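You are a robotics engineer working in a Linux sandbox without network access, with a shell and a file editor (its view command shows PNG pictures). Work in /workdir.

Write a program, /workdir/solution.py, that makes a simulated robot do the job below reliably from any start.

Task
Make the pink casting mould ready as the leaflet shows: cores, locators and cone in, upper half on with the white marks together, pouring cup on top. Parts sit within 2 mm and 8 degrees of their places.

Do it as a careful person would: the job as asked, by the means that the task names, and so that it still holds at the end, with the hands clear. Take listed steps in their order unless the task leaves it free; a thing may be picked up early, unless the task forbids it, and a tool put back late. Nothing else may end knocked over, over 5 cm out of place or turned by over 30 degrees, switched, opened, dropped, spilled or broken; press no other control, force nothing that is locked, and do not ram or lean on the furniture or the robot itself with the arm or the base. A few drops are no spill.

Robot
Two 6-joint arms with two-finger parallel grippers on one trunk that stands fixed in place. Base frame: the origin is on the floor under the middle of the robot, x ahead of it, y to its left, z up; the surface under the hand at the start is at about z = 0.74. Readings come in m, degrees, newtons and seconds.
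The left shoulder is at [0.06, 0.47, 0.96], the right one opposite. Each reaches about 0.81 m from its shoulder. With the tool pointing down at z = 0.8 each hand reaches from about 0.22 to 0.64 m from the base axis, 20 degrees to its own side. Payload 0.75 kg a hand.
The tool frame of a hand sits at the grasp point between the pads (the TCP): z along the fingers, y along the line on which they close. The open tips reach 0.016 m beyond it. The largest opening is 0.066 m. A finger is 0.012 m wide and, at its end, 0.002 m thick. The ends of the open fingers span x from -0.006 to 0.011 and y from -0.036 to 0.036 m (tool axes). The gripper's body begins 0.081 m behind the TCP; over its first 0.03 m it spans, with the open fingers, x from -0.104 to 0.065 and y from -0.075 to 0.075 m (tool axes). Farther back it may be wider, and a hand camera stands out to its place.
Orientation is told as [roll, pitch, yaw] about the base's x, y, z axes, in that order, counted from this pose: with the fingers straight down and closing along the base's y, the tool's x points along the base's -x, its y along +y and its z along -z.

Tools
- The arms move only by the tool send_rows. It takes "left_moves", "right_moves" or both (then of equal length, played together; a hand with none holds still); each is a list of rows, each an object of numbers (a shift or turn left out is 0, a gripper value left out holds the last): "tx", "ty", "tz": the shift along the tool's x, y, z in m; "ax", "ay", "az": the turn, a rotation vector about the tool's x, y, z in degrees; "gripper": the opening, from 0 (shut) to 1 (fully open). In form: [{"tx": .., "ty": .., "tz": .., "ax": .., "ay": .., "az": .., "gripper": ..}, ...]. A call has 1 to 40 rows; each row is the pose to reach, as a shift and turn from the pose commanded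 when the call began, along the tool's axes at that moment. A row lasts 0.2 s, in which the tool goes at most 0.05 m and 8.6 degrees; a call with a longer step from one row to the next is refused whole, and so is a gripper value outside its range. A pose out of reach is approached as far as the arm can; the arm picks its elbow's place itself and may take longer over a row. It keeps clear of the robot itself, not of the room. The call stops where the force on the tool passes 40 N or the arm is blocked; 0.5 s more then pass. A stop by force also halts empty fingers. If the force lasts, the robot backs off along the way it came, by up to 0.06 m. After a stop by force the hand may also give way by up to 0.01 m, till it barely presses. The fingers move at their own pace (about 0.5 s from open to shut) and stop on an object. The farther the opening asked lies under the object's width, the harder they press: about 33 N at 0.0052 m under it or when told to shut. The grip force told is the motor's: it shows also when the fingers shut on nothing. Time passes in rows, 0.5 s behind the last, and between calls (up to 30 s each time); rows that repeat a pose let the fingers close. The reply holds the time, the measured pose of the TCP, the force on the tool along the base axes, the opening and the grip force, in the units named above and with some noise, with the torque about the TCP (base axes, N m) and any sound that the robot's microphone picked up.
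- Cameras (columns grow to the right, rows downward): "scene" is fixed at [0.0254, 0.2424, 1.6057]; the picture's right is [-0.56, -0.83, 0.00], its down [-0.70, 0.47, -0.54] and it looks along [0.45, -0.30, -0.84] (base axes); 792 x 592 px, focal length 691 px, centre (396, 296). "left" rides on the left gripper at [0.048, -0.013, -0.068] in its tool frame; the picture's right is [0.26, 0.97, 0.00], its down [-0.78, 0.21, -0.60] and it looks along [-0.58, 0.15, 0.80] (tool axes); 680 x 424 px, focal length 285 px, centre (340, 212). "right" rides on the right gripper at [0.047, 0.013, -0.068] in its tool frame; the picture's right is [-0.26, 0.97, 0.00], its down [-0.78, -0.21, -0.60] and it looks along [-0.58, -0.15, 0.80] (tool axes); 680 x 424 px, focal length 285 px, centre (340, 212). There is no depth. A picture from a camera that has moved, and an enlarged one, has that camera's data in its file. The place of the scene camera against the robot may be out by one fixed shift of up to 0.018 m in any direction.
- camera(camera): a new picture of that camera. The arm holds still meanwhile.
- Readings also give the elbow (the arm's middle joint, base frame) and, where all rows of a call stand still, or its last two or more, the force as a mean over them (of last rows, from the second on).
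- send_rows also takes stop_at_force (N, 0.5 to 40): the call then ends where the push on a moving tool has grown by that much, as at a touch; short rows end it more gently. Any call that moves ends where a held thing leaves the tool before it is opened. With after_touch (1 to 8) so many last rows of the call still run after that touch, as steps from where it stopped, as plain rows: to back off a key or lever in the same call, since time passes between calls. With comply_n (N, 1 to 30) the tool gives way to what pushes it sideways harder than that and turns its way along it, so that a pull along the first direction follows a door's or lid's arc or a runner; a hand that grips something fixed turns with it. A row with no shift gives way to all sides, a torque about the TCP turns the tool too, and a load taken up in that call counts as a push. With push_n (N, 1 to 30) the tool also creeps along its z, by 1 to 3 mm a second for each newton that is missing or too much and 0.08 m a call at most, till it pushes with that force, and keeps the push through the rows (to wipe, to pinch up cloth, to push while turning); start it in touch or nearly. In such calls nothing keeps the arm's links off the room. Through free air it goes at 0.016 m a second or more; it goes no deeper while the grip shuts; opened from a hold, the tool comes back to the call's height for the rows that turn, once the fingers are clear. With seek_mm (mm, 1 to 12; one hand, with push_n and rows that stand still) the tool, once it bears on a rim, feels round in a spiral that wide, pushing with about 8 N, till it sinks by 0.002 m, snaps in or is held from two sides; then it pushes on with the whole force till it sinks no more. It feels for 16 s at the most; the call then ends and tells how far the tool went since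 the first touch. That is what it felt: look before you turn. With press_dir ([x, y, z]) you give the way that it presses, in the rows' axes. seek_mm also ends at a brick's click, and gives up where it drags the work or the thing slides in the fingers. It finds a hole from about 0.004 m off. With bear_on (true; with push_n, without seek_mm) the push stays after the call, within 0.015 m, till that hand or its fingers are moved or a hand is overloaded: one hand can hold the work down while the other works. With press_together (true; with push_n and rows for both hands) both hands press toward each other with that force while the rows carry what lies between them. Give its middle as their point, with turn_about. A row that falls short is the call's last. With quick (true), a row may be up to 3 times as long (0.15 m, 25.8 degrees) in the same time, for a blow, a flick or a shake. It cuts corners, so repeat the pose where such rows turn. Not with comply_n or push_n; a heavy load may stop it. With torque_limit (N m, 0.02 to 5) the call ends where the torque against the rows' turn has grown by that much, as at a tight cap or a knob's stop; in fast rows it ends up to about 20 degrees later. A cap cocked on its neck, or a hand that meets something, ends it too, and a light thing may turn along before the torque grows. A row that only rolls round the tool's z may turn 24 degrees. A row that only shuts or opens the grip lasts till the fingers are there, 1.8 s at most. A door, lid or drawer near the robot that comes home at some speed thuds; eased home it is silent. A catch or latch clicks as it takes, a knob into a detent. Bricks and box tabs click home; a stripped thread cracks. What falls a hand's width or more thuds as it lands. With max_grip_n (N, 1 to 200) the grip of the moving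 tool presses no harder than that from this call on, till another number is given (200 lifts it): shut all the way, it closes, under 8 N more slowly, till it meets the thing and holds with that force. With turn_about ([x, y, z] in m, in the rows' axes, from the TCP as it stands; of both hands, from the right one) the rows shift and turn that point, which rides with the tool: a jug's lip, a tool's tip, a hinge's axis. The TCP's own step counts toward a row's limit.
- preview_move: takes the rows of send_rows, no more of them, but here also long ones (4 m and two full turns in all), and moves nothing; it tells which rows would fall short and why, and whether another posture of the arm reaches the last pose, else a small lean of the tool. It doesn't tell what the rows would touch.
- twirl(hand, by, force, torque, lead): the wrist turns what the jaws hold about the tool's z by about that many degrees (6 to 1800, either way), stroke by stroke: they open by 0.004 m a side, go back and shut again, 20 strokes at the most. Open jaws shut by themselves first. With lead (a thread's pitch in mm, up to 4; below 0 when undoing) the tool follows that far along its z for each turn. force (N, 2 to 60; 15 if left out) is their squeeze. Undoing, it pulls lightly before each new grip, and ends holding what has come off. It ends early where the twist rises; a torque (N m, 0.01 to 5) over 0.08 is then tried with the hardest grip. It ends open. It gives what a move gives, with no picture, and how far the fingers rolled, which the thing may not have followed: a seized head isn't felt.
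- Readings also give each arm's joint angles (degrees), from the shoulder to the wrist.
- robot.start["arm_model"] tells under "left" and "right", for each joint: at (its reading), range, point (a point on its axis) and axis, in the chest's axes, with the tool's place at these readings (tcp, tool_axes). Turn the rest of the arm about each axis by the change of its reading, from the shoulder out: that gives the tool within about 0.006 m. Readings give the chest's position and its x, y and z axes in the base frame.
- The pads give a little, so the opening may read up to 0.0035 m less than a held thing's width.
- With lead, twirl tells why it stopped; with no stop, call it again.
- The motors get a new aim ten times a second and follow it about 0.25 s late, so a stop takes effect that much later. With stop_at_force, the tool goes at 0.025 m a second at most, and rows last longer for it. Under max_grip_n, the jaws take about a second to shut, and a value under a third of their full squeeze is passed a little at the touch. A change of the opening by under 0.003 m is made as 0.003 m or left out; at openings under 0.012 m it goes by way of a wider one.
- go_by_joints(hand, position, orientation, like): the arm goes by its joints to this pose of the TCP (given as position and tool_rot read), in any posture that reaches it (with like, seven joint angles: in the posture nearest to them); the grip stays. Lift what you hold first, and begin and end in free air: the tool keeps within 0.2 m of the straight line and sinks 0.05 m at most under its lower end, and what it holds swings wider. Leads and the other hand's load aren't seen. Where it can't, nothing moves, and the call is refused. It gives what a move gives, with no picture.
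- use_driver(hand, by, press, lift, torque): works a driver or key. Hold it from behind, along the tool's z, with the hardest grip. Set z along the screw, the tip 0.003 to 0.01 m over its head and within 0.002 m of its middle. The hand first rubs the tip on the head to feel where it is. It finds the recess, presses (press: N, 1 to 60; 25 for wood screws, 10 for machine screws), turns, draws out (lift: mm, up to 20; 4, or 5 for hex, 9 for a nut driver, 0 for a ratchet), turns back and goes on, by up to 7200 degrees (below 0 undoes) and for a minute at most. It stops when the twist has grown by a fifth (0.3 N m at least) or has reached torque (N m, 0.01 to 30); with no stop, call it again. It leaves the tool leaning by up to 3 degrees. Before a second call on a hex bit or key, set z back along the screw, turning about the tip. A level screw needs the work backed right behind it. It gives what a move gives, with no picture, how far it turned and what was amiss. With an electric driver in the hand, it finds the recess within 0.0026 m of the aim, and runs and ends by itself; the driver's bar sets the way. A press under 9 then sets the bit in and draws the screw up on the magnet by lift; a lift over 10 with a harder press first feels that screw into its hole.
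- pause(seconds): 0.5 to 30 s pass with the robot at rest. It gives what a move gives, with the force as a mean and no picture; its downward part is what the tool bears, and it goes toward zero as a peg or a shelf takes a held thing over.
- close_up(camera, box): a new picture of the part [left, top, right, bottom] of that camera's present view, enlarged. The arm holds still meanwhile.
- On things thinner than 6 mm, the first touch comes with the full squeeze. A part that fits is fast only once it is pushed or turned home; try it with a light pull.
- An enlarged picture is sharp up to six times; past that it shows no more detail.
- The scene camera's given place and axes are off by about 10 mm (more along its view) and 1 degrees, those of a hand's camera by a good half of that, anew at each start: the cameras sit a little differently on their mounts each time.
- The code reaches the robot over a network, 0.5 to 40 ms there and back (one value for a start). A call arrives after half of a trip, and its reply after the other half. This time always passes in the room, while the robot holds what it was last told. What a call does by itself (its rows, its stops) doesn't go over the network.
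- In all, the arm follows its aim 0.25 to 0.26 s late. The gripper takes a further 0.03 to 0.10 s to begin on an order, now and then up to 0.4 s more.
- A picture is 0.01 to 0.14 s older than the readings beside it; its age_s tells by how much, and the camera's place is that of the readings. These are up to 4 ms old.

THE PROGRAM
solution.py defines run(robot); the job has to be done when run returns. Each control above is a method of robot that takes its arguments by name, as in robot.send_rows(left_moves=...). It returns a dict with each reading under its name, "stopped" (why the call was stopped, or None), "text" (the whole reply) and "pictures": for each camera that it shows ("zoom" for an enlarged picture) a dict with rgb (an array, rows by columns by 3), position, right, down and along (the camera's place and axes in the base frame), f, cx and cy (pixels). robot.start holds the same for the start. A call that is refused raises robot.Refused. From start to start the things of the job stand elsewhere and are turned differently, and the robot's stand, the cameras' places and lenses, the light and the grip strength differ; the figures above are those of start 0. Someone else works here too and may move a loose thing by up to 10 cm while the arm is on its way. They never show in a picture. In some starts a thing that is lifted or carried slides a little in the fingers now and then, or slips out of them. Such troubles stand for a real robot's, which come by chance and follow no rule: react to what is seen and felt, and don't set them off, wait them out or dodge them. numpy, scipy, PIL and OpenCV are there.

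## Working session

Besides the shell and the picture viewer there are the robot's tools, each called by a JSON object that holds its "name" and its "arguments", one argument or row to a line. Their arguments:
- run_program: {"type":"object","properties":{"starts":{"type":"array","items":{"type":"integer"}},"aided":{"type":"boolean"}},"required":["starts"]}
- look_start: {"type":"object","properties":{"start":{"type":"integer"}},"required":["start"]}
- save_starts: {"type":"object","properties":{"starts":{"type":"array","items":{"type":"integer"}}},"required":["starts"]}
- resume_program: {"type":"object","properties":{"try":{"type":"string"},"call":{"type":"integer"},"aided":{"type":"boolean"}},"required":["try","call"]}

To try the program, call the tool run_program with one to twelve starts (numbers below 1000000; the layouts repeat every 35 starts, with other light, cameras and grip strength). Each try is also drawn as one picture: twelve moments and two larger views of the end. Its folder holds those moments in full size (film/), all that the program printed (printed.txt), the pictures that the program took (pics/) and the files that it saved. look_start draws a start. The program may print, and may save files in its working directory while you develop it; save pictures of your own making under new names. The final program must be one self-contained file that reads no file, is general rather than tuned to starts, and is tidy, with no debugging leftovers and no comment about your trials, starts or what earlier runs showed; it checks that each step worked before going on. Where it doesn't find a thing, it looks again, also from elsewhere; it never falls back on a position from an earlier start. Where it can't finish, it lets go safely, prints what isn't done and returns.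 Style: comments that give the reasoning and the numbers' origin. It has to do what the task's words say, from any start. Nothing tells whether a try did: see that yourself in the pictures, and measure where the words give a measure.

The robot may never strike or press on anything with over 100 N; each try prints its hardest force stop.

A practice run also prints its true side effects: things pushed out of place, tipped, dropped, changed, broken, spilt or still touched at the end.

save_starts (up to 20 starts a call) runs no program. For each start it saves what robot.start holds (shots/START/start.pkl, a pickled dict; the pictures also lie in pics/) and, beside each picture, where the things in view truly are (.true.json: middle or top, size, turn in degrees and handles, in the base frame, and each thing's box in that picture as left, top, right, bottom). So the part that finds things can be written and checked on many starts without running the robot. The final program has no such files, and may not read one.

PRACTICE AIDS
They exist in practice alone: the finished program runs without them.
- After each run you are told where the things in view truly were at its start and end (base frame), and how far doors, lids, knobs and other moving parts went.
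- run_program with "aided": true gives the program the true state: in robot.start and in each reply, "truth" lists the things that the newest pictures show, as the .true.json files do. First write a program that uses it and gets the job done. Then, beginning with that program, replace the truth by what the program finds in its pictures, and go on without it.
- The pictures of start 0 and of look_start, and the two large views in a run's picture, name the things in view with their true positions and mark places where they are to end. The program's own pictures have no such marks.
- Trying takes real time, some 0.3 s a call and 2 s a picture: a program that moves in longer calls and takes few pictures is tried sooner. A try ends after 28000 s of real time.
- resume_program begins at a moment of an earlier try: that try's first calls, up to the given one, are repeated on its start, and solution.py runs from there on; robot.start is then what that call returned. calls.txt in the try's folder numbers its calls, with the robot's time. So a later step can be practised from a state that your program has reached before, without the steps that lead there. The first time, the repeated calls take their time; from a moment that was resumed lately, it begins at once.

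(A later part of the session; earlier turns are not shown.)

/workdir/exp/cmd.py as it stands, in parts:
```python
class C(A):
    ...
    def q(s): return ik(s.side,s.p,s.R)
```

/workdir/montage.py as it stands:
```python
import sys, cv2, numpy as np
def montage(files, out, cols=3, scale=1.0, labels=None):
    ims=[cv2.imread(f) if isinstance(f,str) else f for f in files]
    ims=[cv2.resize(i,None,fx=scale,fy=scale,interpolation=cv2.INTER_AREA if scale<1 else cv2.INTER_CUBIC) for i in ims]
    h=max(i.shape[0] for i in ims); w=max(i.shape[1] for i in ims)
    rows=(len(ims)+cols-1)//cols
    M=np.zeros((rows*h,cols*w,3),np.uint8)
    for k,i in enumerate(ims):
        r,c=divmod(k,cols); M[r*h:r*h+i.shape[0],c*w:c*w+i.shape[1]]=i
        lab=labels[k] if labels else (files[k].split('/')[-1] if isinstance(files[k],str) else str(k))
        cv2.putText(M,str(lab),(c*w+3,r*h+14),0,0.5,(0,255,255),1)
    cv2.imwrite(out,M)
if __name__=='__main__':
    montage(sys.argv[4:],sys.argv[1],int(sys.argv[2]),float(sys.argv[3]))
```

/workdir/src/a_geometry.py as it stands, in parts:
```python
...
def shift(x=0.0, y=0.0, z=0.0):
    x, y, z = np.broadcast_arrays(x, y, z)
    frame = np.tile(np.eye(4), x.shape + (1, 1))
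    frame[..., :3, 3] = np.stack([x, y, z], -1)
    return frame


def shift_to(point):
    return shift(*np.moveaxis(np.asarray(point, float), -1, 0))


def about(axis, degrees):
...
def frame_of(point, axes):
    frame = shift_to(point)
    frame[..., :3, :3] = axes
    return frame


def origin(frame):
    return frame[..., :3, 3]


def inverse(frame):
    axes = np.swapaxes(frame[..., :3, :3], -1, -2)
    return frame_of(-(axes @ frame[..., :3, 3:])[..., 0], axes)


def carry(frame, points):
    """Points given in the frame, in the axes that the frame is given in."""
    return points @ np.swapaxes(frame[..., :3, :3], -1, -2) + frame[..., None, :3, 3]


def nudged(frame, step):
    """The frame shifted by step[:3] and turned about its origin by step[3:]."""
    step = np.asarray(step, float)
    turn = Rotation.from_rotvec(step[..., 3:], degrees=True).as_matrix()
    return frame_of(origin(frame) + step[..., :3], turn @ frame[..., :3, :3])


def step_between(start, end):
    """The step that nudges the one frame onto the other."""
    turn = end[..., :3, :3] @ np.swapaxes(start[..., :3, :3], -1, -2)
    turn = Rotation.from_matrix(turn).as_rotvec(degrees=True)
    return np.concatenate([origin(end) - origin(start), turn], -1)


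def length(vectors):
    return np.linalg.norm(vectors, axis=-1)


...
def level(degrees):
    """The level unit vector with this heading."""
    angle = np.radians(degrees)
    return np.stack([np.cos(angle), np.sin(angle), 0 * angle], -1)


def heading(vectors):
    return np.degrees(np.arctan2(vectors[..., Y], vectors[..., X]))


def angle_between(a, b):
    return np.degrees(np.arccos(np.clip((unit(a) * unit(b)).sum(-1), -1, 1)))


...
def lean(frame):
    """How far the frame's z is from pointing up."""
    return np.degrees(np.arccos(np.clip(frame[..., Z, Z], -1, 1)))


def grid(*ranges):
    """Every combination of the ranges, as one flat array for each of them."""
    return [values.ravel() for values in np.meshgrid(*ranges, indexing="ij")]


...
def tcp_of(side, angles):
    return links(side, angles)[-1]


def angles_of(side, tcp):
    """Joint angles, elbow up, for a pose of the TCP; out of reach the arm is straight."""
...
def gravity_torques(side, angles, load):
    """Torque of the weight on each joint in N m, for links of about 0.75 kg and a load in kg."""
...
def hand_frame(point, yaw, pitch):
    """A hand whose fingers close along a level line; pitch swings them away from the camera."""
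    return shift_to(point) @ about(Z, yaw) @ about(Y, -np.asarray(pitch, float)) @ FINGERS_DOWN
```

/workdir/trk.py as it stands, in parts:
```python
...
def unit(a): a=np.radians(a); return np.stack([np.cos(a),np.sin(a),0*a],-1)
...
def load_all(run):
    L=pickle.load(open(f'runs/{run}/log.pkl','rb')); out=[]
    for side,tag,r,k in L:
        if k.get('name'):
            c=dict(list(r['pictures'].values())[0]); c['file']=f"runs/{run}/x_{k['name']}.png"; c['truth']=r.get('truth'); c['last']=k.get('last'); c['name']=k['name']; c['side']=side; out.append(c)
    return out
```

```bash
cd /workdir && cat > src/b_shapes.py <<'EOF'


# ---------------------------------------------------------------------------
# Shapes, as measured in enlarged pictures. A part's frame lies in the middle of
# its foot, with z towards its top.
# ---------------------------------------------------------------------------

TABLE_TOP, BOARD_TOP, MOULD_TOP = 740.0, 752.0, 772.0
MOULD_RADIUS, MOULD_THICKNESS = 89.8, 20.0


class Solid:
    """A stack of rings, with points along its edges to compare with a picture."""

    def __init__(self, rings, spacing=1.2):
        rings = np.asarray(rings, float)
        self.corners = rings.reshape(-1, 3)
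        beside = np.roll(rings, -1, 1)
        walls = unit(np.cross(beside[1:] - rings[:-1], rings[1:] - beside[:-1]))
        lid = np.tile([0, 0, 1.0], (1, rings.shape[1], 1))
        faces = np.concatenate([-lid, walls, lid])
        # Each edge, by its two ends and the normals of the two faces that meet in it.
        around = np.stack([rings, beside, faces[:-1], faces[1:]], -2).reshape(-1, 4, 3)
        along = np.stack([rings[:-1], rings[1:], walls, np.roll(walls, 1, 1)], -2).reshape(-1, 4, 3)
        edges = np.concatenate([around, along])
        span = edges[:, 1] - edges[:, 0]
        counts = np.maximum(np.round(length(span) / spacing), 1).astype(int)
        share = np.concatenate([(np.arange(count) + 0.5) / count for count in counts])
        which = np.repeat(np.arange(len(edges)), counts)
        self.points = edges[which, 0] + share[:, None] * span[which]
        self.spans = span[which] / counts[which, None]
        self.faces = edges[which, 2:]
        self.sharp = angle_between(self.faces[:, 0], self.faces[:, 1]) > 30

    def outline(self, eye):
        """The edge points that show from there: the silhouette and the sharp creases."""
        facing = (self.faces * (eye - self.points)[:, None]).sum(-1) > 0
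        shown = (facing[:, 0] != facing[:, 1]) | (facing[:, 0] & self.sharp)
        return self.points[shown], self.spans[shown]


def turned_solid(profile, spacing=1.2):
    """A body of revolution from its (radius, height) pairs."""
    circle = level(np.arange(0, 360, 11.25))
    return Solid([circle * radius + [0, 0, height] for radius, height in profile], spacing)


def finger(side, gap, back):
    """The last `back` mm of one finger. The hand's frame lies between the two tips."""
    tip = np.array([[-5, 0, 0], [5, 0, 0], [5, 1.5, 0], [-5, 1.5, 0.0]])
    at_25 = np.array([[-13, 2.2, -25], [10.5, 2.2, -25], [10.5, 11.7, -25], [-13, 12, -25.0]])
    rings = np.array([tip + (at_25 - tip) * back / 25, tip]) + [0, gap / 2, 0]
    return (rings * [1, side, 1])[:, ::side]
EOF
cat > src/c_vision.py <<'EOF'


# ---------------------------------------------------------------------------
# Pictures
# ---------------------------------------------------------------------------

def blurred(image, sigma):
    return cv2.GaussianBlur(image, (0, 0), sigma)


def sample(image, pixels, outside=0):
    pixels = np.asarray(pixels, np.float32)
    table = pixels.reshape(len(pixels), -1, 2)
    values = cv2.remap(image, table, None, cv2.INTER_LINEAR, borderValue=[outside] * 4)
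    return values.reshape(pixels.shape[:-1] + image.shape[2:])


class View:
    """A picture and where it was taken from; the camera's axes are right, down and along."""

    def __init__(self, picture, place):
        self.rgb = picture["rgb"]
        self.focal = picture["f"]
        self.middle = np.array([picture["cx"], picture["cy"]]) - 0.5
        self.place = place
        self.free = np.ones(self.rgb.shape[:2], np.uint8)
        self.edge_maps = {}

    @property
    def eye(self):
        return origin(self.place)

    def pixels(self, points):
        seen = (points - self.eye) @ self.place[:3, :3]
        return seen[..., :2] / np.maximum(seen[..., 2:], 1) * self.focal + self.middle

    def rays(self, pixels):
        slopes = (np.asarray(pixels) - self.middle) / self.focal
        return unit(np.concatenate([slopes, 1 + 0 * slopes[..., :1]], -1) @ self.place[:3, :3].T)

    def on_plane(self, pixels, height):
        rays = self.rays(pixels)
        return self.eye + rays * (height - self.eye[Z]) / np.minimum(rays[..., Z:], -1e-3)

    def scale(self, point):
        """Pixels to the millimetre at that point."""
        return self.focal / np.maximum((point - self.eye) @ self.place[:3, Z], 1)

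    def cover(self, corners, margin=0):
        """Mask of the pixels that the hull of these points covers."""
        mask = np.zeros_like(self.free)
        hull = cv2.convexHull(np.clip(self.pixels(corners), -2e4, 2e4).round().astype(np.int32))
        cv2.fillConvexPoly(mask, hull, 1)
        if margin >= 1:
            cv2.polylines(mask, [hull], True, 1, 2 * int(margin))
        return mask

    def hide(self, corners, margin):
        self.free &= 1 - self.cover(corners, margin)

    def shows(self, points):
        return sample(self.free, self.pixels(points)) > 0

    def normals(self, points, spans):
        """Normals and lengths of small pieces of edge in the picture."""
        along = self.pixels(points + spans / 2) - self.pixels(points - spans / 2)
        return unit(np.stack([along[:, 1], -along[:, 0]], -1)), length(along)

    def slopes(self, points, normals, pivot):
        """How far each point goes along its normal for a nudge about the pivot, in pixels."""
        seen = (points - self.eye) @ self.place[:3, :3]
        inward = -(normals * seen[:, :2]).sum(1) / seen[:, 2]
        pull = (np.c_[normals, inward] * self.focal / seen[:, 2:]) @ self.place[:3, :3].T
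        return np.c_[pull, np.radians(np.cross(points - pivot, pull))]

    def edges(self, width):
        """Edge direction as a double-angle vector, of about the same size for faint and strong
        edges, since polished steel mirrors the wood and hardly stands out from it."""
        if 0 not in self.edge_maps:
            shades = np.log(blurred(self.rgb.astype(np.float32), 1.1) + 20)
            down, right = np.gradient(shades, axis=(0, 1))
            xx, yy, xy = (right * right).sum(2), (down * down).sum(2), (right * down).sum(2)
            around = blurred(xx + yy, 2.5) + 0.012**2
            self.edge_maps[0] = np.dstack([xx - yy, 2 * xy]) / around[..., None] / 2
        if width not in self.edge_maps:
            self.edge_maps[width] = blurred(self.edge_maps[0], width) * np.hypot(1, width / 1.2)
        return self.edge_maps[width]


# ---------------------------------------------------------------------------
# Fitting a solid to the edges in pictures
# ---------------------------------------------------------------------------

TRIALS = np.random.default_rng(0).normal(size=(400, 6))


def edge_tables(solid, frame, views, pivot, reach):
    """For the outline's points: the edge strength along their normals, how a nudge moves
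    them along that table, and their weights. `reach` is the search's width in mm."""
    tables, slopes, weights = [], [], []
    for view in views:
        points, spans = solid.outline(carry(inverse(frame), view.eye[None])[0])
        points, spans = carry(frame, points), spans @ frame[:3, :3].T
        shown = view.shows(points) if len(points) else []
        if np.sum(shown) < 5:
            continue
        points, spans = points[shown], spans[shown]
        normals, sizes = view.normals(points, spans)
        scale = view.scale(pivot)
        pitch = max(reach * scale / 20, 0.3)
        line = view.pixels(points)[:, None] + np.arange(-20, 21)[:, None] * pitch * normals[:, None]
        width = 0 if pitch < 0.8 else 2 ** int(np.log2(pitch * 1.5))
        doubled = np.c_[normals[:, 0]**2 - normals[:, 1]**2, 2 * normals[:, 0] * normals[:, 1]]
        tables.append((sample(view.edges(width), line) * doubled[:, None]).sum(-1).clip(-0.2, 1))
        slopes.append(view.slopes(points, normals, pivot) / pitch)
        weights.append(sizes / scale)
    if not tables:
        return None
    return np.concatenate(tables), np.concatenate(slopes), np.concatenate(weights)


def fit_solid(solid, frame, views, freedom, rounds=5, shrink=0.5):
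    """Move the frame till the outline lies on edges; gives the frame and the share that does.

    Each row of `freedom` is a nudge, about the solid's middle, by which the frame may be off.
    Many nudges are tried at once, and the search then narrows around the best of them.
    """
    middle = shift_to(solid.corners.mean(0))
    pose, spread, score = frame @ middle, np.asarray(freedom, float), 0.0
    size = length(solid.corners - origin(middle)).max()
    for _ in range(rounds):
        reach = 2.5 * length(np.sqrt((spread**2).sum(0)) * np.repeat([0.7, size / 100], 3))
        found = edge_tables(solid, pose @ inverse(middle), views, origin(pose), reach)
        if found is None:
            return frame, 0.0
        tables, slopes, weights = found
        starts = np.arange(len(tables)) * 41
        best, width = np.zeros(6), spread
        for _ in range(3):
            steps = np.vstack([best, best + TRIALS[:, :len(width)] @ width])
            places = (steps @ slopes.T + 20.5).clip(0, 40).astype(int) + starts
            scores = tables.ravel()[places] @ weights / weights.sum()
            leaders = steps[np.argsort(-scores)[:12]]
            best, score = leaders[0], scores.max()
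            _, sizes, axes = np.linalg.svd(np.vstack([(leaders - best) / 4, width / 4]), False)
            width = (sizes[:, None] * axes)[:len(spread)]
        pose, spread = nudged(pose, best), spread * shrink
    return pose @ inverse(middle), score


# ---------------------------------------------------------------------------
# The lower half. Its frame lies in the middle of its top, with x towards the
# white mark. Its engraving gives the camera's place to about 0.1 mm.
# ---------------------------------------------------------------------------

ROUND_HOLES = [(56.0, bearing) for bearing in (0, 90, 180, 270)]
DROP_HOLES = [(52.0, bearing) for bearing in (45, 135, 225, 315)]
LOCATOR_HOLES = [(77.0, bearing) for bearing in (20, 160, 250)]
WHITE_MARK = np.array([[77, -8, 0], [77, 8, 0], [89.5, 0, 0.0]])
RIM, RECESS, RAY = range(3)


def engraving():
    """Dark discs (middle, radius) and grooves (start, end, width, kind) in the top."""
    discs, grooves, middle = [(np.zeros(3), 20.0)], [], np.zeros(3)
    for holes, radius in ((ROUND_HOLES, 11.1), (DROP_HOLES, 9.6), (LOCATOR_HOLES, 7.3)):
        discs += [(out * level(bearing), radius) for out, bearing in holes]
    for out, bearing in ROUND_HOLES + DROP_HOLES:
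        grooves.append((middle, out * level(bearing), 3.7, RECESS))
    for out, bearing in DROP_HOLES:
        for angle in np.linspace(-140, 140, 19):
            start, reach = out * level(bearing), 19.5 + 4 * np.cos(np.radians(angle))
            grooves.append((start, start + reach * level(bearing + angle), 2.0, RAY))
    return discs, grooves


def engraved_depth(points):
    """How far inside the engraving these points lie; below zero outside it."""
    discs, grooves = engraving()
    depths = [radius - length(points - middle) for middle, radius in discs]
    for start, end, width, _ in grooves:
        share = ((points - start) @ (end - start) / length(end - start)**2).clip(0, 1)
        depths.append(width / 2 - length(points - start - share[..., None] * (end - start)))
    return np.max(depths, 0)


def engraving_edges():
    """Points on the edges, their normals towards the brighter side, and their kinds."""
    discs, grooves = engraving()
    circle = level(np.arange(0, 360, 3.0))
    edges = [(MOULD_RADIUS * way, -way, RIM) for way in circle]
    for middle, radius in discs:
        circle = level(np.linspace(0, 360, int(2.4 * radius), endpoint=False))
        edges += [(middle + radius * way, way, RECESS) for way in circle if radius != 9.6]
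    for start, end, width, kind in grooves:
        way = unit(end - start)
        for out in (13, length(end - start) - 1.5) if kind == RAY else np.arange(23, 44, 4.5):
            for normal in level(heading(way) + np.array([-90, 90])):
                edges.append((start + out * way + width / 2 * normal, normal, kind))
    points, normals, kinds = map(np.array, zip(*edges))
    open_side = engraved_depth(points + 0.8 * normals) < -0.3
    return points[open_side], normals[open_side], kinds[open_side]


def flat_grid(half, pitch):
    steps = np.arange(-half, half + pitch / 2, pitch)
    return np.stack([*np.meshgrid(steps, steps), np.zeros((len(steps),) * 2)], -1)


ENGRAVING_EDGES = engraving_edges()
DISC_PICTURE = (MOULD_RADIUS + 0.5 - length(flat_grid(100, 1))).clip(0, 1).astype(np.float32)
ENGRAVING_PICTURE = (engraved_depth(flat_grid(100, 1)) + 0.5).clip(0, 1).astype(np.float32)


def pinkness(rgb):
    """Above zero on the mould: more red over green than wood or brass has."""
    shades = np.log(rgb.astype(np.float32) + 6)
    red, yellow = shades[..., 0] - shades[..., 1], shades[..., 1] - shades[..., 2]
    return np.minimum(red - 0.3, red - yellow - 0.08)


def from_above(view, frame, half, pitch):
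    """The frame's x-y plane as seen from above, and where the picture shows it."""
    pixels = view.pixels(carry(frame, flat_grid(half, pitch)))
    return sample(blurred(view.rgb, 0.7), pixels), sample(view.free, pixels) > 0


def match_engraving(view, frame, span, turns):
    """The best place and turn of the engraving near the frame, to a millimetre or two."""
    image, shown = from_above(view, frame, 100 + span, 1)
    pink = (pinkness(image) > 0) & (image[..., 0] > 25) & shown
    red = image[..., 0].astype(np.float32) * pink
    bright = cv2.dilate(cv2.blur(red, (3, 3)), np.ones((31, 31), np.uint8))
    dark = ((bright - red) / (bright + 1) / 0.4).clip(0, 1) * pink
    other = ~pink & shown & (image[..., 0] > 90)
    outline = cv2.matchTemplate((1.0 * pink - other).astype(np.float32), DISC_PICTURE - 0.5,
                                cv2.TM_CCORR)
    pattern = blurred((dark - 0.25 * pink).astype(np.float32), 1.5)
    matches = []
    for turn in turns:
        template = cv2.warpAffine(ENGRAVING_PICTURE - 0.25 * DISC_PICTURE,
                                  cv2.getRotationMatrix2D((100, 100), -float(turn), 1), (201, 201))
        scores = cv2.matchTemplate(pattern, template, cv2.TM_CCORR) + outline / 6
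        _, score, _, (column, row) = cv2.minMaxLoc(scores)
        matches.append((score, column - span, row - span, turn))
    _, x, y, turn = max(matches)
    return frame @ shift(x, y) @ about(Z, float(turn))


def track_engraving(view, frame, reaches=(5, 4, 3, 1.5, 0.8, 0.6)):
    """The lower half's frame and its covariance from the edges near a guess, or None."""
    image = blurred(view.rgb, 0.6).astype(np.float32)
    shade, pink = image[..., 0] - 0.5 * image[..., 1], pinkness(image)
    along = np.linspace(-1, 1, 25)
    for reach in reaches:
        # The rays stand 3 mm apart, so they join in only once the guess is close.
        marks, outward, kinds = ENGRAVING_EDGES
        used = ((kinds != RAY) | (reach < 1)) & view.shows(carry(frame, marks))
        if used.sum() < 40:
            return None
        marks, outward, kinds = marks[used], outward[used] @ frame[:3, :3].T, kinds[used]
        points = carry(frame, marks)
        pixels = view.pixels(points)
        normals, _ = view.normals(points, np.cross(frame[:3, Z], outward))
        scales = ((view.pixels(points + 0.1 * outward) - pixels) * normals).sum(1) * 10
        normals, scales = normals * np.sign(scales)[:, None], abs(scales)
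        half = np.maximum(scales * reach, 1.5)
        line = pixels[:, None] + (half[:, None] * along)[..., None] * normals[:, None]
        ahead = 0.75 * normals[:, None]
        high, low = sample(shade, line + ahead), sample(shade, line - ahead)
        on_pink = ((sample(pink, line + 2 * ahead) > 0) & (sample(view.free, line) > 0)
                   & ((sample(pink, line - 2 * ahead) > 0) | (kinds == RIM)[:, None]))
        rise = high - low
        rows, peak = np.arange(len(rise)), (rise * on_pink * (1 - 0.3 * along**2)).argmax(1)
        peak = peak.clip(1, 23)
        before, top, after = (rise[rows, peak + step] for step in (-1, 0, 1))
        between = (0.5 * (before - after) / np.minimum(before - 2 * top + after, -1e-6)).clip(-1, 1)
        found = (on_pink[rows, peak] & (top >= np.maximum(before, after))
                 & (top > 0.04 * (high + low + 10)[rows, peak]) & ((kinds != RAY) | (scales > 0.9)))
        if found.sum() < 30:
            return None
        targets = (pixels + (half * (along[peak] + between / 12))[:, None] * normals)[found]
        for _ in range(4):
            points = carry(frame, marks[found])
            misses = ((view.pixels(points) - targets) * normals[found]).sum(1)
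            slopes = view.slopes(points, normals[found], origin(frame))
            weighted = slopes.T / (1 + (misses / (0.2 * half[found]))**2)
            certainty = weighted @ slopes + np.diag([1e-3] * 3 + [1e-2] * 3)
            frame = nudged(frame, -np.linalg.solve(certainty, weighted @ misses))
    close = (abs(misses) < np.maximum(0.6, 0.25 * scales[found])).sum()
    if close < max(40, 0.25 * (used.sum() - ((kinds == RAY) & (scales <= 0.9)).sum())):
        return None
    return frame, np.linalg.inv(certainty)


def mark_evidence(view, frame):
    """How well the white mark and the locator holes, which break the symmetry, fit the frame."""
    spots = [out * level(bearing) for out, bearing in LOCATOR_HOLES] + [WHITE_MARK.mean(0)]
    points = carry(frame, np.array(spots))
    beside = carry(frame, np.array([carry(about(Z, 11.0), spot[None])[0] for spot in spots]))
    green = blurred(view.rgb[..., 1], 1).astype(np.float32) + 6
    ratio = np.log(sample(green, view.pixels(points), 1) / sample(green, view.pixels(beside), 1))
    return ((ratio * [-1, -1, -1, 1] / 0.4).clip(-1, 1) - 0.5) @ (view.shows(points) * 1.0)


def pink_discs(view):
    """Middles of the two places in the picture that look most like a mould half."""
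    table = shift(450, -50, MOULD_TOP)
    image, shown = from_above(view, table, 500, 4)
    pink = (pinkness(image) > 0) & (image[..., 0] > 25) & shown
    disc = cv2.resize(DISC_PICTURE, (51, 51), interpolation=cv2.INTER_AREA)
    votes = cv2.filter2D((pink - 0.7 * (shown & ~pink)).astype(np.float32), -1, disc / disc.sum())
    middles = []
    for _ in range(2):
        _, share, _, (column, row) = cv2.minMaxLoc(votes)
        if share > 0.25:
            middles.append(origin(table) + [4 * column - 500, 4 * row - 500, 0])
        cv2.circle(votes, (column, row), 35, 0, -1)
    return middles


def find_lower_half(view):
    """The lower half's frame and covariance, wherever in the picture it is, or None."""
    for middle in pink_discs(view):
        found = track_engraving(view, match_engraving(view, shift_to(middle), 30, range(0, 90, 5)))
        if found:
            quarters = [found[0] @ about(Z, 90.0 * quarter) for quarter in range(4)]
            evidence = [mark_evidence(view, frame) for frame in quarters]
            if np.diff(sorted(evidence))[-1] > 0.6:
                return track_engraving(view, quarters[np.argmax(evidence)], (1.5, 0.8, 0.6))
    return None
EOF
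cat > src/d_arm.py <<'EOF'


# ---------------------------------------------------------------------------
# Calibration. The hands truly lie some millimetres and degrees from where they
# are read, so each sight of the lower half corrects a model of the arm (a Kalman
# filter): a shift of its base, an offset of each joint, and one of the hand.
# ---------------------------------------------------------------------------

TIPS_FROM_TCP = shift(3, 0, 16.5)
ARM_DOUBT = [5, 5, 5, 1, 1.5, 1.5, 3, 3, 1, 1, 1, 1, 1, 5]
MOULD_DOUBT = [300, 300, 90]


class Calibration:
    """The state holds 14 numbers for each arm, then x, y and heading of the lower half."""

    def __init__(self):
        self.state = np.zeros(31)
        self.doubt = np.diag(np.array(ARM_DOUBT * 2 + MOULD_DOUBT, float)**2)

    @staticmethod
    def terms(side, state):
        own = state[..., :14] if side == "left" else state[..., 14:28]
        offsets = np.concatenate([own[..., 3:8], 0 * own[..., :1]], -1)
        return shift_to(own[..., :3]), offsets, TIPS_FROM_TCP @ nudged(np.eye(4), own[..., 8:])

    def hand(self, side, angles, state=None):
        base, offsets, tips = self.terms(side, self.state if state is None else state)
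        return base @ tcp_of(side, angles + offsets) @ tips

    def angles(self, side, hand):
        base, offsets, tips = self.terms(side, self.state)
        return angles_of(side, inverse(base) @ hand @ inverse(tips)) - offsets

    def mould(self, state=None):
        x, y, turn = (self.state if state is None else state)[..., 28:].T
        return shift(x, y, MOULD_TOP) @ about(Z, turn)

    def release_mould(self, frame):
        """The lower half may have moved: start its place afresh from this frame."""
        self.state[28:] = [*origin(frame)[:2], heading(frame[:3, X])]
        self.doubt[28:], self.doubt[:, 28:] = 0, 0
        self.doubt[28:, 28:] = np.diag(np.array(MOULD_DOUBT, float)**2)

    def learn(self, side, angles, mould, spread):
        """Take in a sight of the lower half; False if it can't have stayed where it was."""
        seen = inverse(self.hand(side, angles)) @ mould
        # The arm is not quite rigid: 0.4 mm and 0.15 degrees are left over in any such model.
        loose = 0.4 + 0.002 * length(origin(seen))
        noise = 0.3 * spread + np.diag([loose**2] * 3 + [0.15**2] * 3)
        state = self.state
        for _ in range(3):
            tried = state + np.vstack([np.zeros(31), 0.01 * np.eye(31)])
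            misses = step_between(self.mould(tried), self.hand(side, angles, tried) @ seen)
            slopes = (misses[1:] - misses[0]).T / 0.01
            miss = misses[0] + slopes @ (self.state - state)
            weight = np.linalg.inv(slopes @ self.doubt @ slopes.T + noise)
            gain = self.doubt @ slopes.T @ weight
            state = self.state - gain @ miss
        if miss @ weight @ miss > 45:
            return False
        self.state, self.doubt = state, self.doubt - gain @ slopes @ self.doubt
        self.doubt[:28, :28] += np.diag((0.01 * np.array(ARM_DOUBT * 2))**2)
        return True


# ---------------------------------------------------------------------------
# Moving an arm
# ---------------------------------------------------------------------------

WIDEST_GAP = 66.0
# A soft joint with friction rests short of its command by a + b * torque + way * (c + d * |torque|)
# degrees, where way is the sign of its last motion. These are typical a, b, c and d, from the
# difference of command and reading; each move refines them.
USUAL_LAG = [[0, 0, 0.17, 0], [-0.6, -0.11, 0, 0.175], [0, -0.09, 0.1, 0.08],
             [0, -1, 0.3, 0], [0, -0.3, 0.3, 0], [0, 0, 0.3, 0]]


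class Blocked(Exception):
    """The arm was stopped on its way."""


def usual_mount(side):
    """The hand camera's place in the hand's frame, as the robot's description gives it."""
    sign = 1 if side == "left" else -1
    right, along = unit(np.array([[0.256 * sign, 0.967, 0], [-0.576, 0.153 * sign, 0.803]]))
    down = unit(np.cross(along, right))
    axes = np.stack([np.cross(down, along), down, along], -1)
    return inverse(TIPS_FROM_TCP) @ frame_of([47.3, -12.6 * sign, -68], axes)


class Arm:
    def __init__(self, robot, side, calibration):
        self.robot, self.side, self.calibration = robot, side, calibration
        self.mount = usual_mount(side)
        self.lag = np.array(USUAL_LAG, float)
        self.lag_doubt = np.tile(np.diag([0.3, 0.1, 0.1, 0.04])**2, (6, 1, 1))
        self.way = np.zeros(6)
        self.load = 0.0
        self.read(robot.start)
        self.aim = self.angles

    def read(self, reply):
        turn = Rotation.from_euler("xyz", reply[f"{self.side}_tool_rot"], degrees=True).as_matrix()
        tcp = frame_of(1000 * np.array(reply[f"{self.side}_position"]), turn) @ FINGERS_DOWN
        self.angles = angles_of(self.side, tcp)
        self.gap = 1000 * reply[f"{self.side}_finger_gap"]
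        self.reply = reply

    @property
    def hand(self):
        return self.calibration.hand(self.side, self.angles)

    def angles_for(self, hand):
        return self.calibration.angles(self.side, hand)

    def lag_terms(self, angles, way):
        torque = gravity_torques(self.side, angles, self.load)
        return np.stack([1 + 0 * torque, torque, way + 0 * torque, way * abs(torque)], -1)

    def learn_lag(self, moved):
        terms = self.lag_terms(self.angles, self.way)
        self.lag_doubt[:, 0, 0] += 0.04**2
        for joint in np.flatnonzero(moved * self.way > 0.15):
            doubt, term = self.lag_doubt[joint], terms[joint]
            gain = doubt @ term / (term @ doubt @ term + 0.15**2)
            miss = self.aim[joint] - self.angles[joint] - self.lag[joint] @ term
            self.lag[joint] += gain * miss.clip(-0.6, 0.6)
            doubt -= np.outer(gain, term @ doubt)

    def send(self, aims, gap=None, **options):
        """Command these joint angles one after the other, in rows within the robot's limits."""
        rows = []
        for start, end in zip([self.aim, *aims], aims):
            step = step_between(tcp_of(self.side, start), tcp_of(self.side, end))
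            count = int(max(length(step[:3]) / 44, length(step[3:]) / 7.6)) + 1
            rows += list(np.linspace(start, end, count + 1)[1:])
        # 20 rows turn the tool by less than half a turn, which keeps their rotation vectors unique.
        for first in range(0, len(rows), 20):
            part = np.array(rows[first:first + 20])
            tools = inverse(tcp_of(self.side, self.aim)) @ tcp_of(self.side, part)
            steps = step_between(np.eye(4), tools) / [1000, 1000, 1000, 1, 1, 1]
            moves = [dict(zip(("tx", "ty", "tz", "ax", "ay", "az"), step)) for step in steps.tolist()]
            if gap is not None:
                moves[0]["gripper"] = float(np.clip(gap / WIDEST_GAP, 0, 1))
            self.read(self.robot.send_rows(**{f"{self.side}_moves": moves}, **options))
            self.aim = part[-1]
            if self.reply["stopped"]:
                self.aim = self.angles
                raise Blocked(self.reply["stopped"])

    def follow(self, path, gap=None, free=True, **options):
        """Go along these joint angles, with each command ahead of its joint by the lag."""
        before = self.angles
        steps = np.diff(np.vstack([before, path]), axis=0)
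        ways = []
        for step in steps:
            self.way = np.where(abs(step) > 0.01, np.sign(step), self.way)
            ways.append(self.way)
        aims = path + (self.lag_terms(path, np.array(ways)) * self.lag).sum(-1)
        self.send([*aims, aims[-1]], gap, **options)
        if free:
            self.learn_lag(self.angles - before)

    def line(self, hand, pace=10.0, gap=None, **options):
        """Go straight to a pose of the hand, by `pace` mm a row."""
        step = step_between(self.hand, hand)
        count = int(max(length(step[:3]) / pace, length(step[3:]) / 5)) + 1
        shares = np.linspace(0, 1, count + 1)[1:, None]
        self.follow(self.angles_for(nudged(self.hand, shares * step)), gap, **options)

    def grip(self, gap, **options):
        self.send([self.aim], gap, **options)

    def picture(self, point=None, size=None):
        """A view with the fingers masked; with a point, enlarged to `size` mm around it."""
        place = self.hand @ self.mount
        if point is None:
            picture = self.robot.camera(camera=self.side)["pictures"][self.side]
        else:
            whole = View(self.robot.start["pictures"][self.side], place)
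            frame = np.array(whole.free.shape[::-1], float)
            half = frame / 2 * np.clip(size * whole.scale(point) / frame[1], 1 / 6, 1)
            middle = np.clip(whole.pixels(point), half, frame - half)
            box = np.r_[middle - half, middle + half].clip(0, np.tile(frame, 2))
            picture = self.robot.close_up(camera=self.side, box=box.tolist())["pictures"]["zoom"]
        view = View(picture, place)
        for side in (-1, 1):
            corners = carry(self.hand, finger(side, self.gap, 75).reshape(-1, 3))
            view.hide(corners, 0.8 * view.scale(origin(self.hand)))
        return view

    def find_mount(self):
        """Fit the open fingertips in the hand's own picture, which tells where the camera sits."""
        view = self.picture(origin(self.hand), 72)
        view.place, view.free[:] = self.mount, 1
        tips = Assembly([Solid(finger(side, self.gap, 16), 0.8) for side in (-1, 1)])
        fits = [fit_solid(tips, shift(x, y, z), [view], np.eye(6)[:3] * 3, 2)
                for x, y, z in zip(*grid([-8, 0, 8], [-8, 0, 8], [-8, 0, 8]))]
        frame, _ = max(fits, key=lambda fit: fit[1])
        frame, score = fit_solid(tips, frame, [view], np.diag([1, 1, 1, 0.4, 0.4, 0.4]), 5, 0.6)
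        self.mount = inverse(frame) @ self.mount
        return score
EOF
python3 - <<'EOF'
import re
p='/workdir/src/b_shapes.py'; s=open(p).read()
s=s.replace('''def turned_solid(''','''class Assembly:
    """Several solids that are fitted as one."""

    def __init__(self, solids):
        self.solids = solids
        self.corners = np.concatenate([solid.corners for solid in solids])

    def outline(self, eye):
        return map(np.concatenate, zip(*(solid.outline(eye) for solid in self.solids)))


def turned_solid(''')
open(p,'w').write(s)
EOF
cat > build.py <<'EOF'
"""build.py [experiment.py]: joins src/*.py into core.py, and with the job (or an experiment) into solution.py"""
import sys, glob
files=sorted(glob.glob('/workdir/src/*.py'))
core=''.join(open(f).read() for f in files)
open('/workdir/core.py','w').write(core)
open('/workdir/solution.py','w').write(core+''.join('\n\n'+open(f).read() for f in sys.argv[1:]))
EOF
cat > dev.py <<'EOF'
from core import *
import pickle, glob, time, os
from montage import montage
np.set_printoptions(precision=2,suppress=True,linewidth=200)
def draw(im,view,solid,frame,col=(0,255,0)):
    pts,sp=solid.outline(carry(inverse(frame),view.eye[None])[0])
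    for p,s in zip(pts,sp):
        a,b=view.pixels(carry(frame,np.array([p-s*.3,p+s*.3])))
        if max(abs(a).max(),abs(b).max())<5000: cv2.line(im,tuple((a*16).astype(int)),tuple((b*16).astype(int)),col,1,cv2.LINE_AA,4)
    return im
def bgr(view,g=1): return (255*(view.rgb[...,::-1]/255.)**g).astype(np.uint8).copy()
def given_place(p):
    U,_,V=np.linalg.svd(np.array([p['right'],p['down'],p['along']]).T); return frame_of(np.array(p['position'])*1000,U@V)
EOF
python3 build.py && cat > /tmp/t.py <<'EOF'
import sys; sys.path.insert(0,'/workdir')
from dev import *
import trk
ims=[]
for run in ('008_start15','008_start29'):
    for c in trk.load_all(run)[::4]:
        c['rgb']=cv2.imread(c['file'])[...,::-1].copy(); side=c['side']
        class R: pass
        r=R(); r.start=dict(c['last']); a=Arm(r,side,Calibration()); a.gap=66
        a.picture=lambda *k: View(c,np.eye(4))
        t=time.time(); sc=a.find_mount(); print(side,sc,step_between(usual_mount(side),a.mount),time.time()-t)
        v=View(c,a.mount); ims.append(draw(bgr(v,.6),v,Assembly([Solid(finger(s,66,75)) for s in(-1,1)]),np.eye(4)))
for c in trk.load_all('007_start4')[:60:15]:
    c['rgb']=cv2.imread(c['file'])[...,::-1].copy(); v=View(c,given_place(c)); t=time.time(); f=find_lower_half(v); print(f and (origin(f[0]),heading(f[0][:3,0]),lean(f[0])),time.time()-t)
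montage(ims,'v/m.png',2,1)
EOF
python3 /tmp/t.py
```

```text
right 0.4712236342022205 [  8.42   0.42 -10.68  -0.02  -0.13   0.5 ] 0.11825108528137207
left 0.4134614185844333 [ 1.25  0.13 -2.83  0.59 -0.52  0.61] 0.11773920059204102
right 0.44653353058023443 [ 1.5  -0.68 -1.04  0.03 -0.8   0.48] 0.11547517776489258
left 0.5162756941717473 [-0.72  5.51  3.79 -0.11 -0.46  0.05] 0.10981416702270508
(array([414.92,  25.44, 777.62]), np.float64(-179.55325454380693), np.float64(1.5081855821256915)) 0.0721278190612793
None 0.05583453178405762
(array([403.99,  31.06, 772.31]), np.float64(176.97773037240424), np.float64(2.0988277566035247)) 0.061826467514038086
(array([408.82,  28.12, 777.48]), np.float64(177.43475857369782), np.float64(2.3991793467985043)) 0.06396603584289551
```

View /workdir/v/m.png

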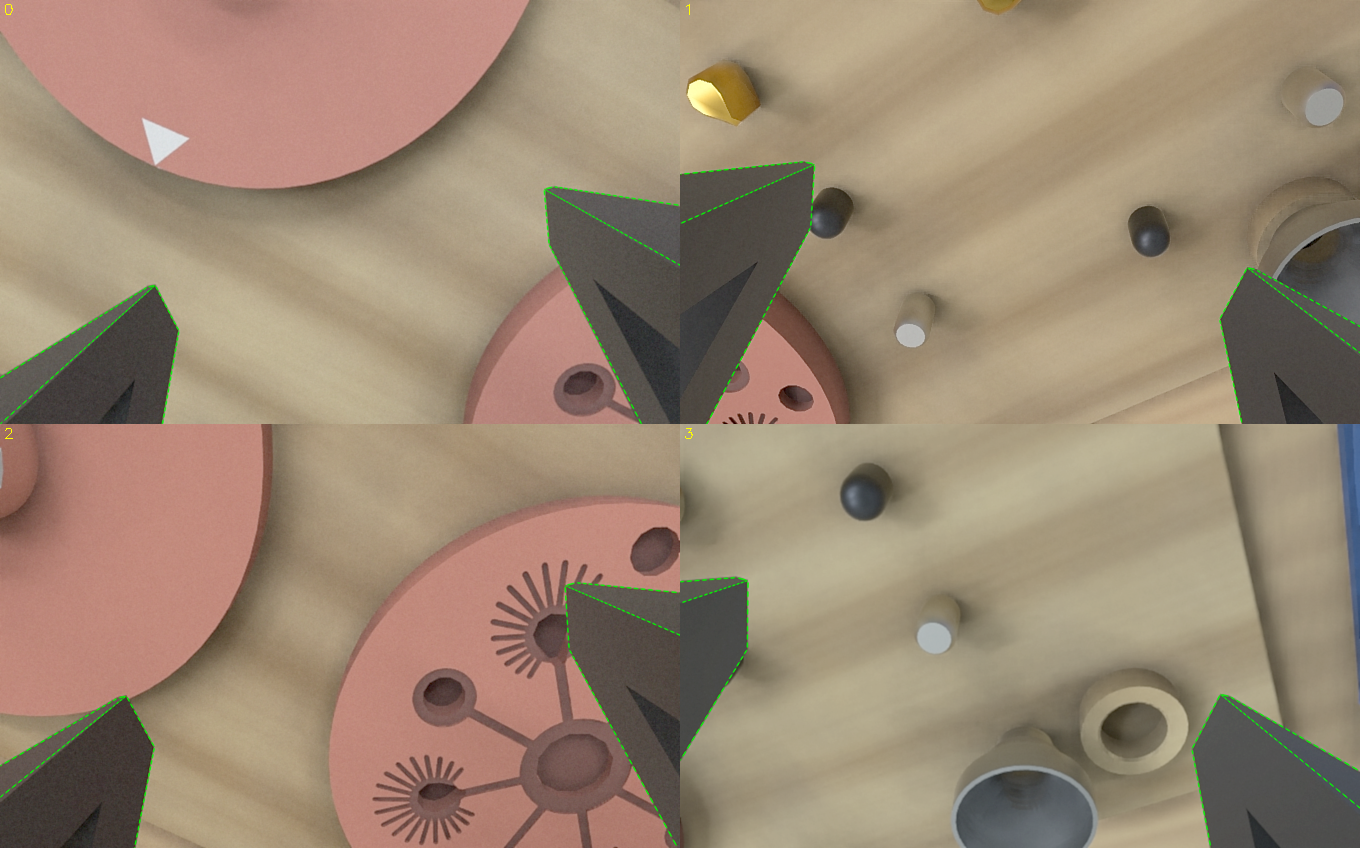

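```bash
cd /workdir && cat > src/e_space.py <<'EOF'


# ---------------------------------------------------------------------------
# Free space
# ---------------------------------------------------------------------------

def hand_points(gap):
    """Points on the fingers, the camera and the gripper's body, in the hand's frame."""
    points = []
    for side in (-1, 1):
        for back in (1e-3, 5, 10, 16, 24, 34, 46, 60, 78):
            ring = finger(side, gap, back)[0]
            points += [ring, (ring + np.roll(ring, 1, 0)) / 2]
    # The robot's description gives the body's extent; the camera is a 36 mm cube at its place.
    points.append(np.stack(grid(np.linspace(-45, 62, 6), np.linspace(-75, 75, 9), [-97]), -1))
    points.append(np.stack(grid([30, 45, 60], np.linspace(-32, 32, 5), [-78]), -1))
    points.append(np.stack(grid([-107, -85, -65], [-30, -10, 10, 30], [-110, -135]), -1))
    return np.concatenate(points)


class HeightMap:
    """How high things stand on the table, in cells of 2 mm."""

    CORNER = np.array([0.0, -800.0])

    def __init__(self):
        self.heights = np.full((800, 500), TABLE_TOP, np.float32)

    def cells(self, points):
        return ((np.asarray(points)[..., :2] - self.CORNER) / 2).round().astype(np.int32)

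    def add(self, corners, margin=0.0):
        """Raise the ground under the hull of these points to the highest of them."""
        mask = np.zeros(self.heights.shape, np.uint8)
        hull = cv2.convexHull(self.cells(corners))
        cv2.fillConvexPoly(mask, hull, 1)
        if margin >= 2:
            cv2.polylines(mask, [hull], True, 1, int(margin))
        np.maximum(self.heights, np.float32(corners[:, Z].max()), out=self.heights, where=mask > 0)

    def at(self, points):
        cells = self.cells(points).clip(0, [499, 799])
        return self.heights[cells[..., 1], cells[..., 0]]

    def clearance(self, hands, points):
        """For each pose of the hand, how far its lowest point stays above what is under it."""
        placed = carry(hands, points)
        return (placed[..., Z] - self.at(placed)).min(-1)


def strain(angles):
    """A cost that grows as a posture nears a joint's limit; infinite beyond it."""
    room = np.minimum(angles - LOWEST_ANGLES, HIGHEST_ANGLES - angles)
    cost = (((15 - room).clip(0) / 15)**2).sum(-1)
    return np.where((room > 0).all(-1), cost, np.inf)


def travel(arm, hand, ground, gap=None, held=None, margin=15.0):
    """Go to a pose by the joints, which avoids the wrist's singularity, lifted where needed."""
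    goal = arm.angles_for(hand)
    points = np.concatenate([hand_points(arm.gap), hand_points(arm.gap if gap is None else gap)])
    if held is not None:
        points = np.concatenate([points, held])
    points = np.concatenate([points + offset for offset in np.r_[np.eye(3), -np.eye(3)] * [5, 5, 0]])
    step = step_between(arm.hand, hand)
    count = int(max(length(step[:3]) / 8, abs(goal - arm.angles).max() / 2)) + 2
    hands = arm.calibration.hand(arm.side, np.linspace(arm.angles, goal, count))
    room = ground.clearance(hands, points)
    lifts = (np.minimum(margin, np.linspace(room[0], room[-1], count)) - room).clip(0)
    # A ramp of 8 mm a step on both sides of each lift keeps the way smooth.
    apart = abs(np.arange(count) - np.arange(count)[:, None])
    lifts = (lifts - 8 * (apart - 1).clip(0)).max(1).clip(0)
    path = arm.angles_for(shift(z=lifts) @ hands)
    pace = 3 if held is None else 2
    kept = np.r_[np.arange(0 if lifts[0] > 2 else 1, count - 1)[::pace], count - 1]
    arm.follow(np.vstack([path[kept], goal]) if lifts[-1] > 0 else path[kept], gap)


def viewpoints(arm, target, distance, ground, gap=WIDEST_GAP):
    """Poses that show the target just ahead of the fingertips: hands, sight lines and costs."""
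    yaws, pitches = grid(np.arange(0, 360, 15.0), np.arange(-30, 51, 10.0))
    hands = hand_frame(np.zeros(3), yaws, pitches)
    ray = unit([8, 0, 0] - origin(arm.mount))
    sights = hands[:, :3, :3] @ ray
    hands = shift_to(target - distance * sights - hands[:, :3, :3] @ origin(arm.mount)) @ hands
    angles = arm.angles_for(hands)
    costs = strain(angles) + abs(angles - arm.angles).max(1) / 200
    costs[ground.clearance(hands, hand_points(gap)) < 12] = np.inf
    return hands, sights, costs
EOF
cat > exp/rec.py <<'EOF'
import pickle, time
np.set_printoptions(precision=2,suppress=True,linewidth=200)
REC=[]; TRUTH={}
def keep(view,name,arm=None,**k):
    cv2.imwrite(f'x_{name}.jpg',view.rgb[...,::-1],[cv2.IMWRITE_JPEG_QUALITY,97,cv2.IMWRITE_JPEG_SAMPLING_FACTOR,cv2.IMWRITE_JPEG_SAMPLING_FACTOR_444])
    REC.append(dict(name=name,f=view.focal,cx=view.middle[0]+.5,cy=view.middle[1]+.5,place=view.place,hand=arm and arm.hand,gap=arm and arm.gap,side=arm and arm.side,angles=arm and arm.angles,truth=LAST.get('truth'),**k))
LAST={}; MOVES=[]
class Spy:
    def __init__(s,r): s.r=r; s.start=r.start; s.Refused=r.Refused; s.n=0
    def __getattr__(s,n):
        f=getattr(s.r,n)
        def g(**k):
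            r=f(**k); s.n+=1
            if 'truth' in r and r.get('pictures'): LAST['truth']=r['truth']
            return r
        return g
def dump(**k): pickle.dump(dict(rec=REC,moves=MOVES,**k),open('rec.pkl','wb'))
_follow=Arm.follow
def follow(s,path,*a,**k):
    b=s.angles; _follow(s,path,*a,**k); MOVES.append(dict(side=s.side,before=b,goal=path[-1],aim=s.aim,got=s.angles,way=s.way,load=s.load,force=s.reply[s.side+'_wrist_force']))
Arm.follow=follow
EOF
cat > exp/e6.py <<'EOF'
def sync(arm):
    r=arm.reply; arm.read(arm.robot.go_by_joints(hand=arm.side,position=r[arm.side+'_position'],orientation=r[arm.side+'_tool_rot'],like=r[arm.side+'_joint angles']))
def park(arm,ground): travel(arm,hand_frame([380,SHOULDERS[arm.side][Y]*.95,1000],0.,0.),ground,66)
def run(robot):
    robot=Spy(robot); cal=Calibration(); arms={s:Arm(robot,s,cal) for s in('left','right')}
    ground=HeightMap(); ground.heights[:]=800
    T0=robot.start['truth']; bx=[t for t in T0 if t['name'] in('mould board','lower mould half')][0]['centre'][0]*1000
    ground.add(np.array([[bx+230,-350,1000],[bx+230,50,1000],[999,50,1000],[999,-350,1000.]]))
    for a in arms.values():
        sync(a); print(a.side,'mount %.2f'%a.find_mount(),step_between(usual_mount(a.side),a.mount))
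    park(arms['left'],ground)
    known=False; k=0
    def sight(a,v):
        nonlocal known
        f=None
        if known: f=track_engraving(v,match_engraving(v,cal.mould(),35,(-8,-4,0,4,8)))
        if f is None: f=find_lower_half(v)
        if f is None: return None
        if not known: cal.release_mould(f[0]); known=True
        e=step_between(cal.mould(),f[0])
        ok=cal.learn(a.side,a.angles,*f)
        if not ok: cal.release_mould(f[0]); cal.learn(a.side,a.angles,*f)
        print(a.side,ok,e); return f[0]
    things={}
    for side,ys in(('right',(-300,-80)),('left',(300,110))):
        a=arms[side]
        for i,y in enumerate(ys):
            for x in (280,430,580)[::1-2*i]:
                h,s,c=viewpoints(a,np.array([x,y,750.]),300,ground); j=np.argmin(c+(angle_between(s,[0,0,-1])/30)**2)
                travel(a,h[j],ground,66); v=a.picture(); f=sight(a,v); keep(v,f's{k}',a,mould=f); k+=1
                for t in LAST['truth']: things[(t['name'],tuple(t['centre']))]=t
        seen=[]
        for d in (200,200,260,200):
            h,s,c=viewpoints(a,origin(cal.mould()),d,ground); q=a.angles_for(h)
            c=c+(angle_between(s,[0,0,-1])/45)**4
            for q0 in seen: c=c+3*np.exp(-(length(q-q0)/70)**2)
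            j=np.argmin(c); seen.append(q[j]); travel(a,h[j],ground,66); v=a.picture(); f=sight(a,v); keep(v,f'm{k}',a,mould=f); k+=1
        park(a,ground)
    print(cal.state[:14],cal.state[14:28],cal.state[28:],sep='\n')
    cur='left'
    L=[t for t in things.values() if t['name'] not in('mould board','lower mould half')]
    L.sort(key=lambda t:-t['centre'][1])
    for n,t in enumerate(L):
        p=np.array(t['centre'])*1000; side='left' if p[1]>0 else 'right'
        if side!=cur: park(arms[cur],ground); cur=side
        a=arms[side]; big={'upper mould half':(260,240),'pouring cup':(190,100)}.get(t['name'],(155,60))
        ground.heights[ground.heights<900]=778
        for u in L:
            if u['name'] in('upper mould half','pouring cup'): ground.add(np.array(u['centre'])*1000+level(np.arange(0,360,30.))*30+[0,0,25],4)
        first=None
        for i in range(2):
            h,s,c=viewpoints(a,p,big[0],ground); sl=angle_between(s,[0,0,-1])
            c=c+((sl-30)/25)**2 if first is None else c+((sl-35)/25)**2+((60-angle_between(s,first)).clip(0)/20)**2
            j=np.argmin(c)
            if not np.isfinite(c[j]): print('no view',t); break
            first=s[j]; travel(a,h[j],ground,66); keep(a.picture(p,big[1]),f'p{n}_{i}',a,thing=t)
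    dump(cal=cal.state,mounts={s:a.mount for s,a in arms.items()},things=list(things.values()))
    print(robot.n,'calls')
EOF
python3 build.py exp/rec.py exp/e6.py
```

```text
(no output)
```

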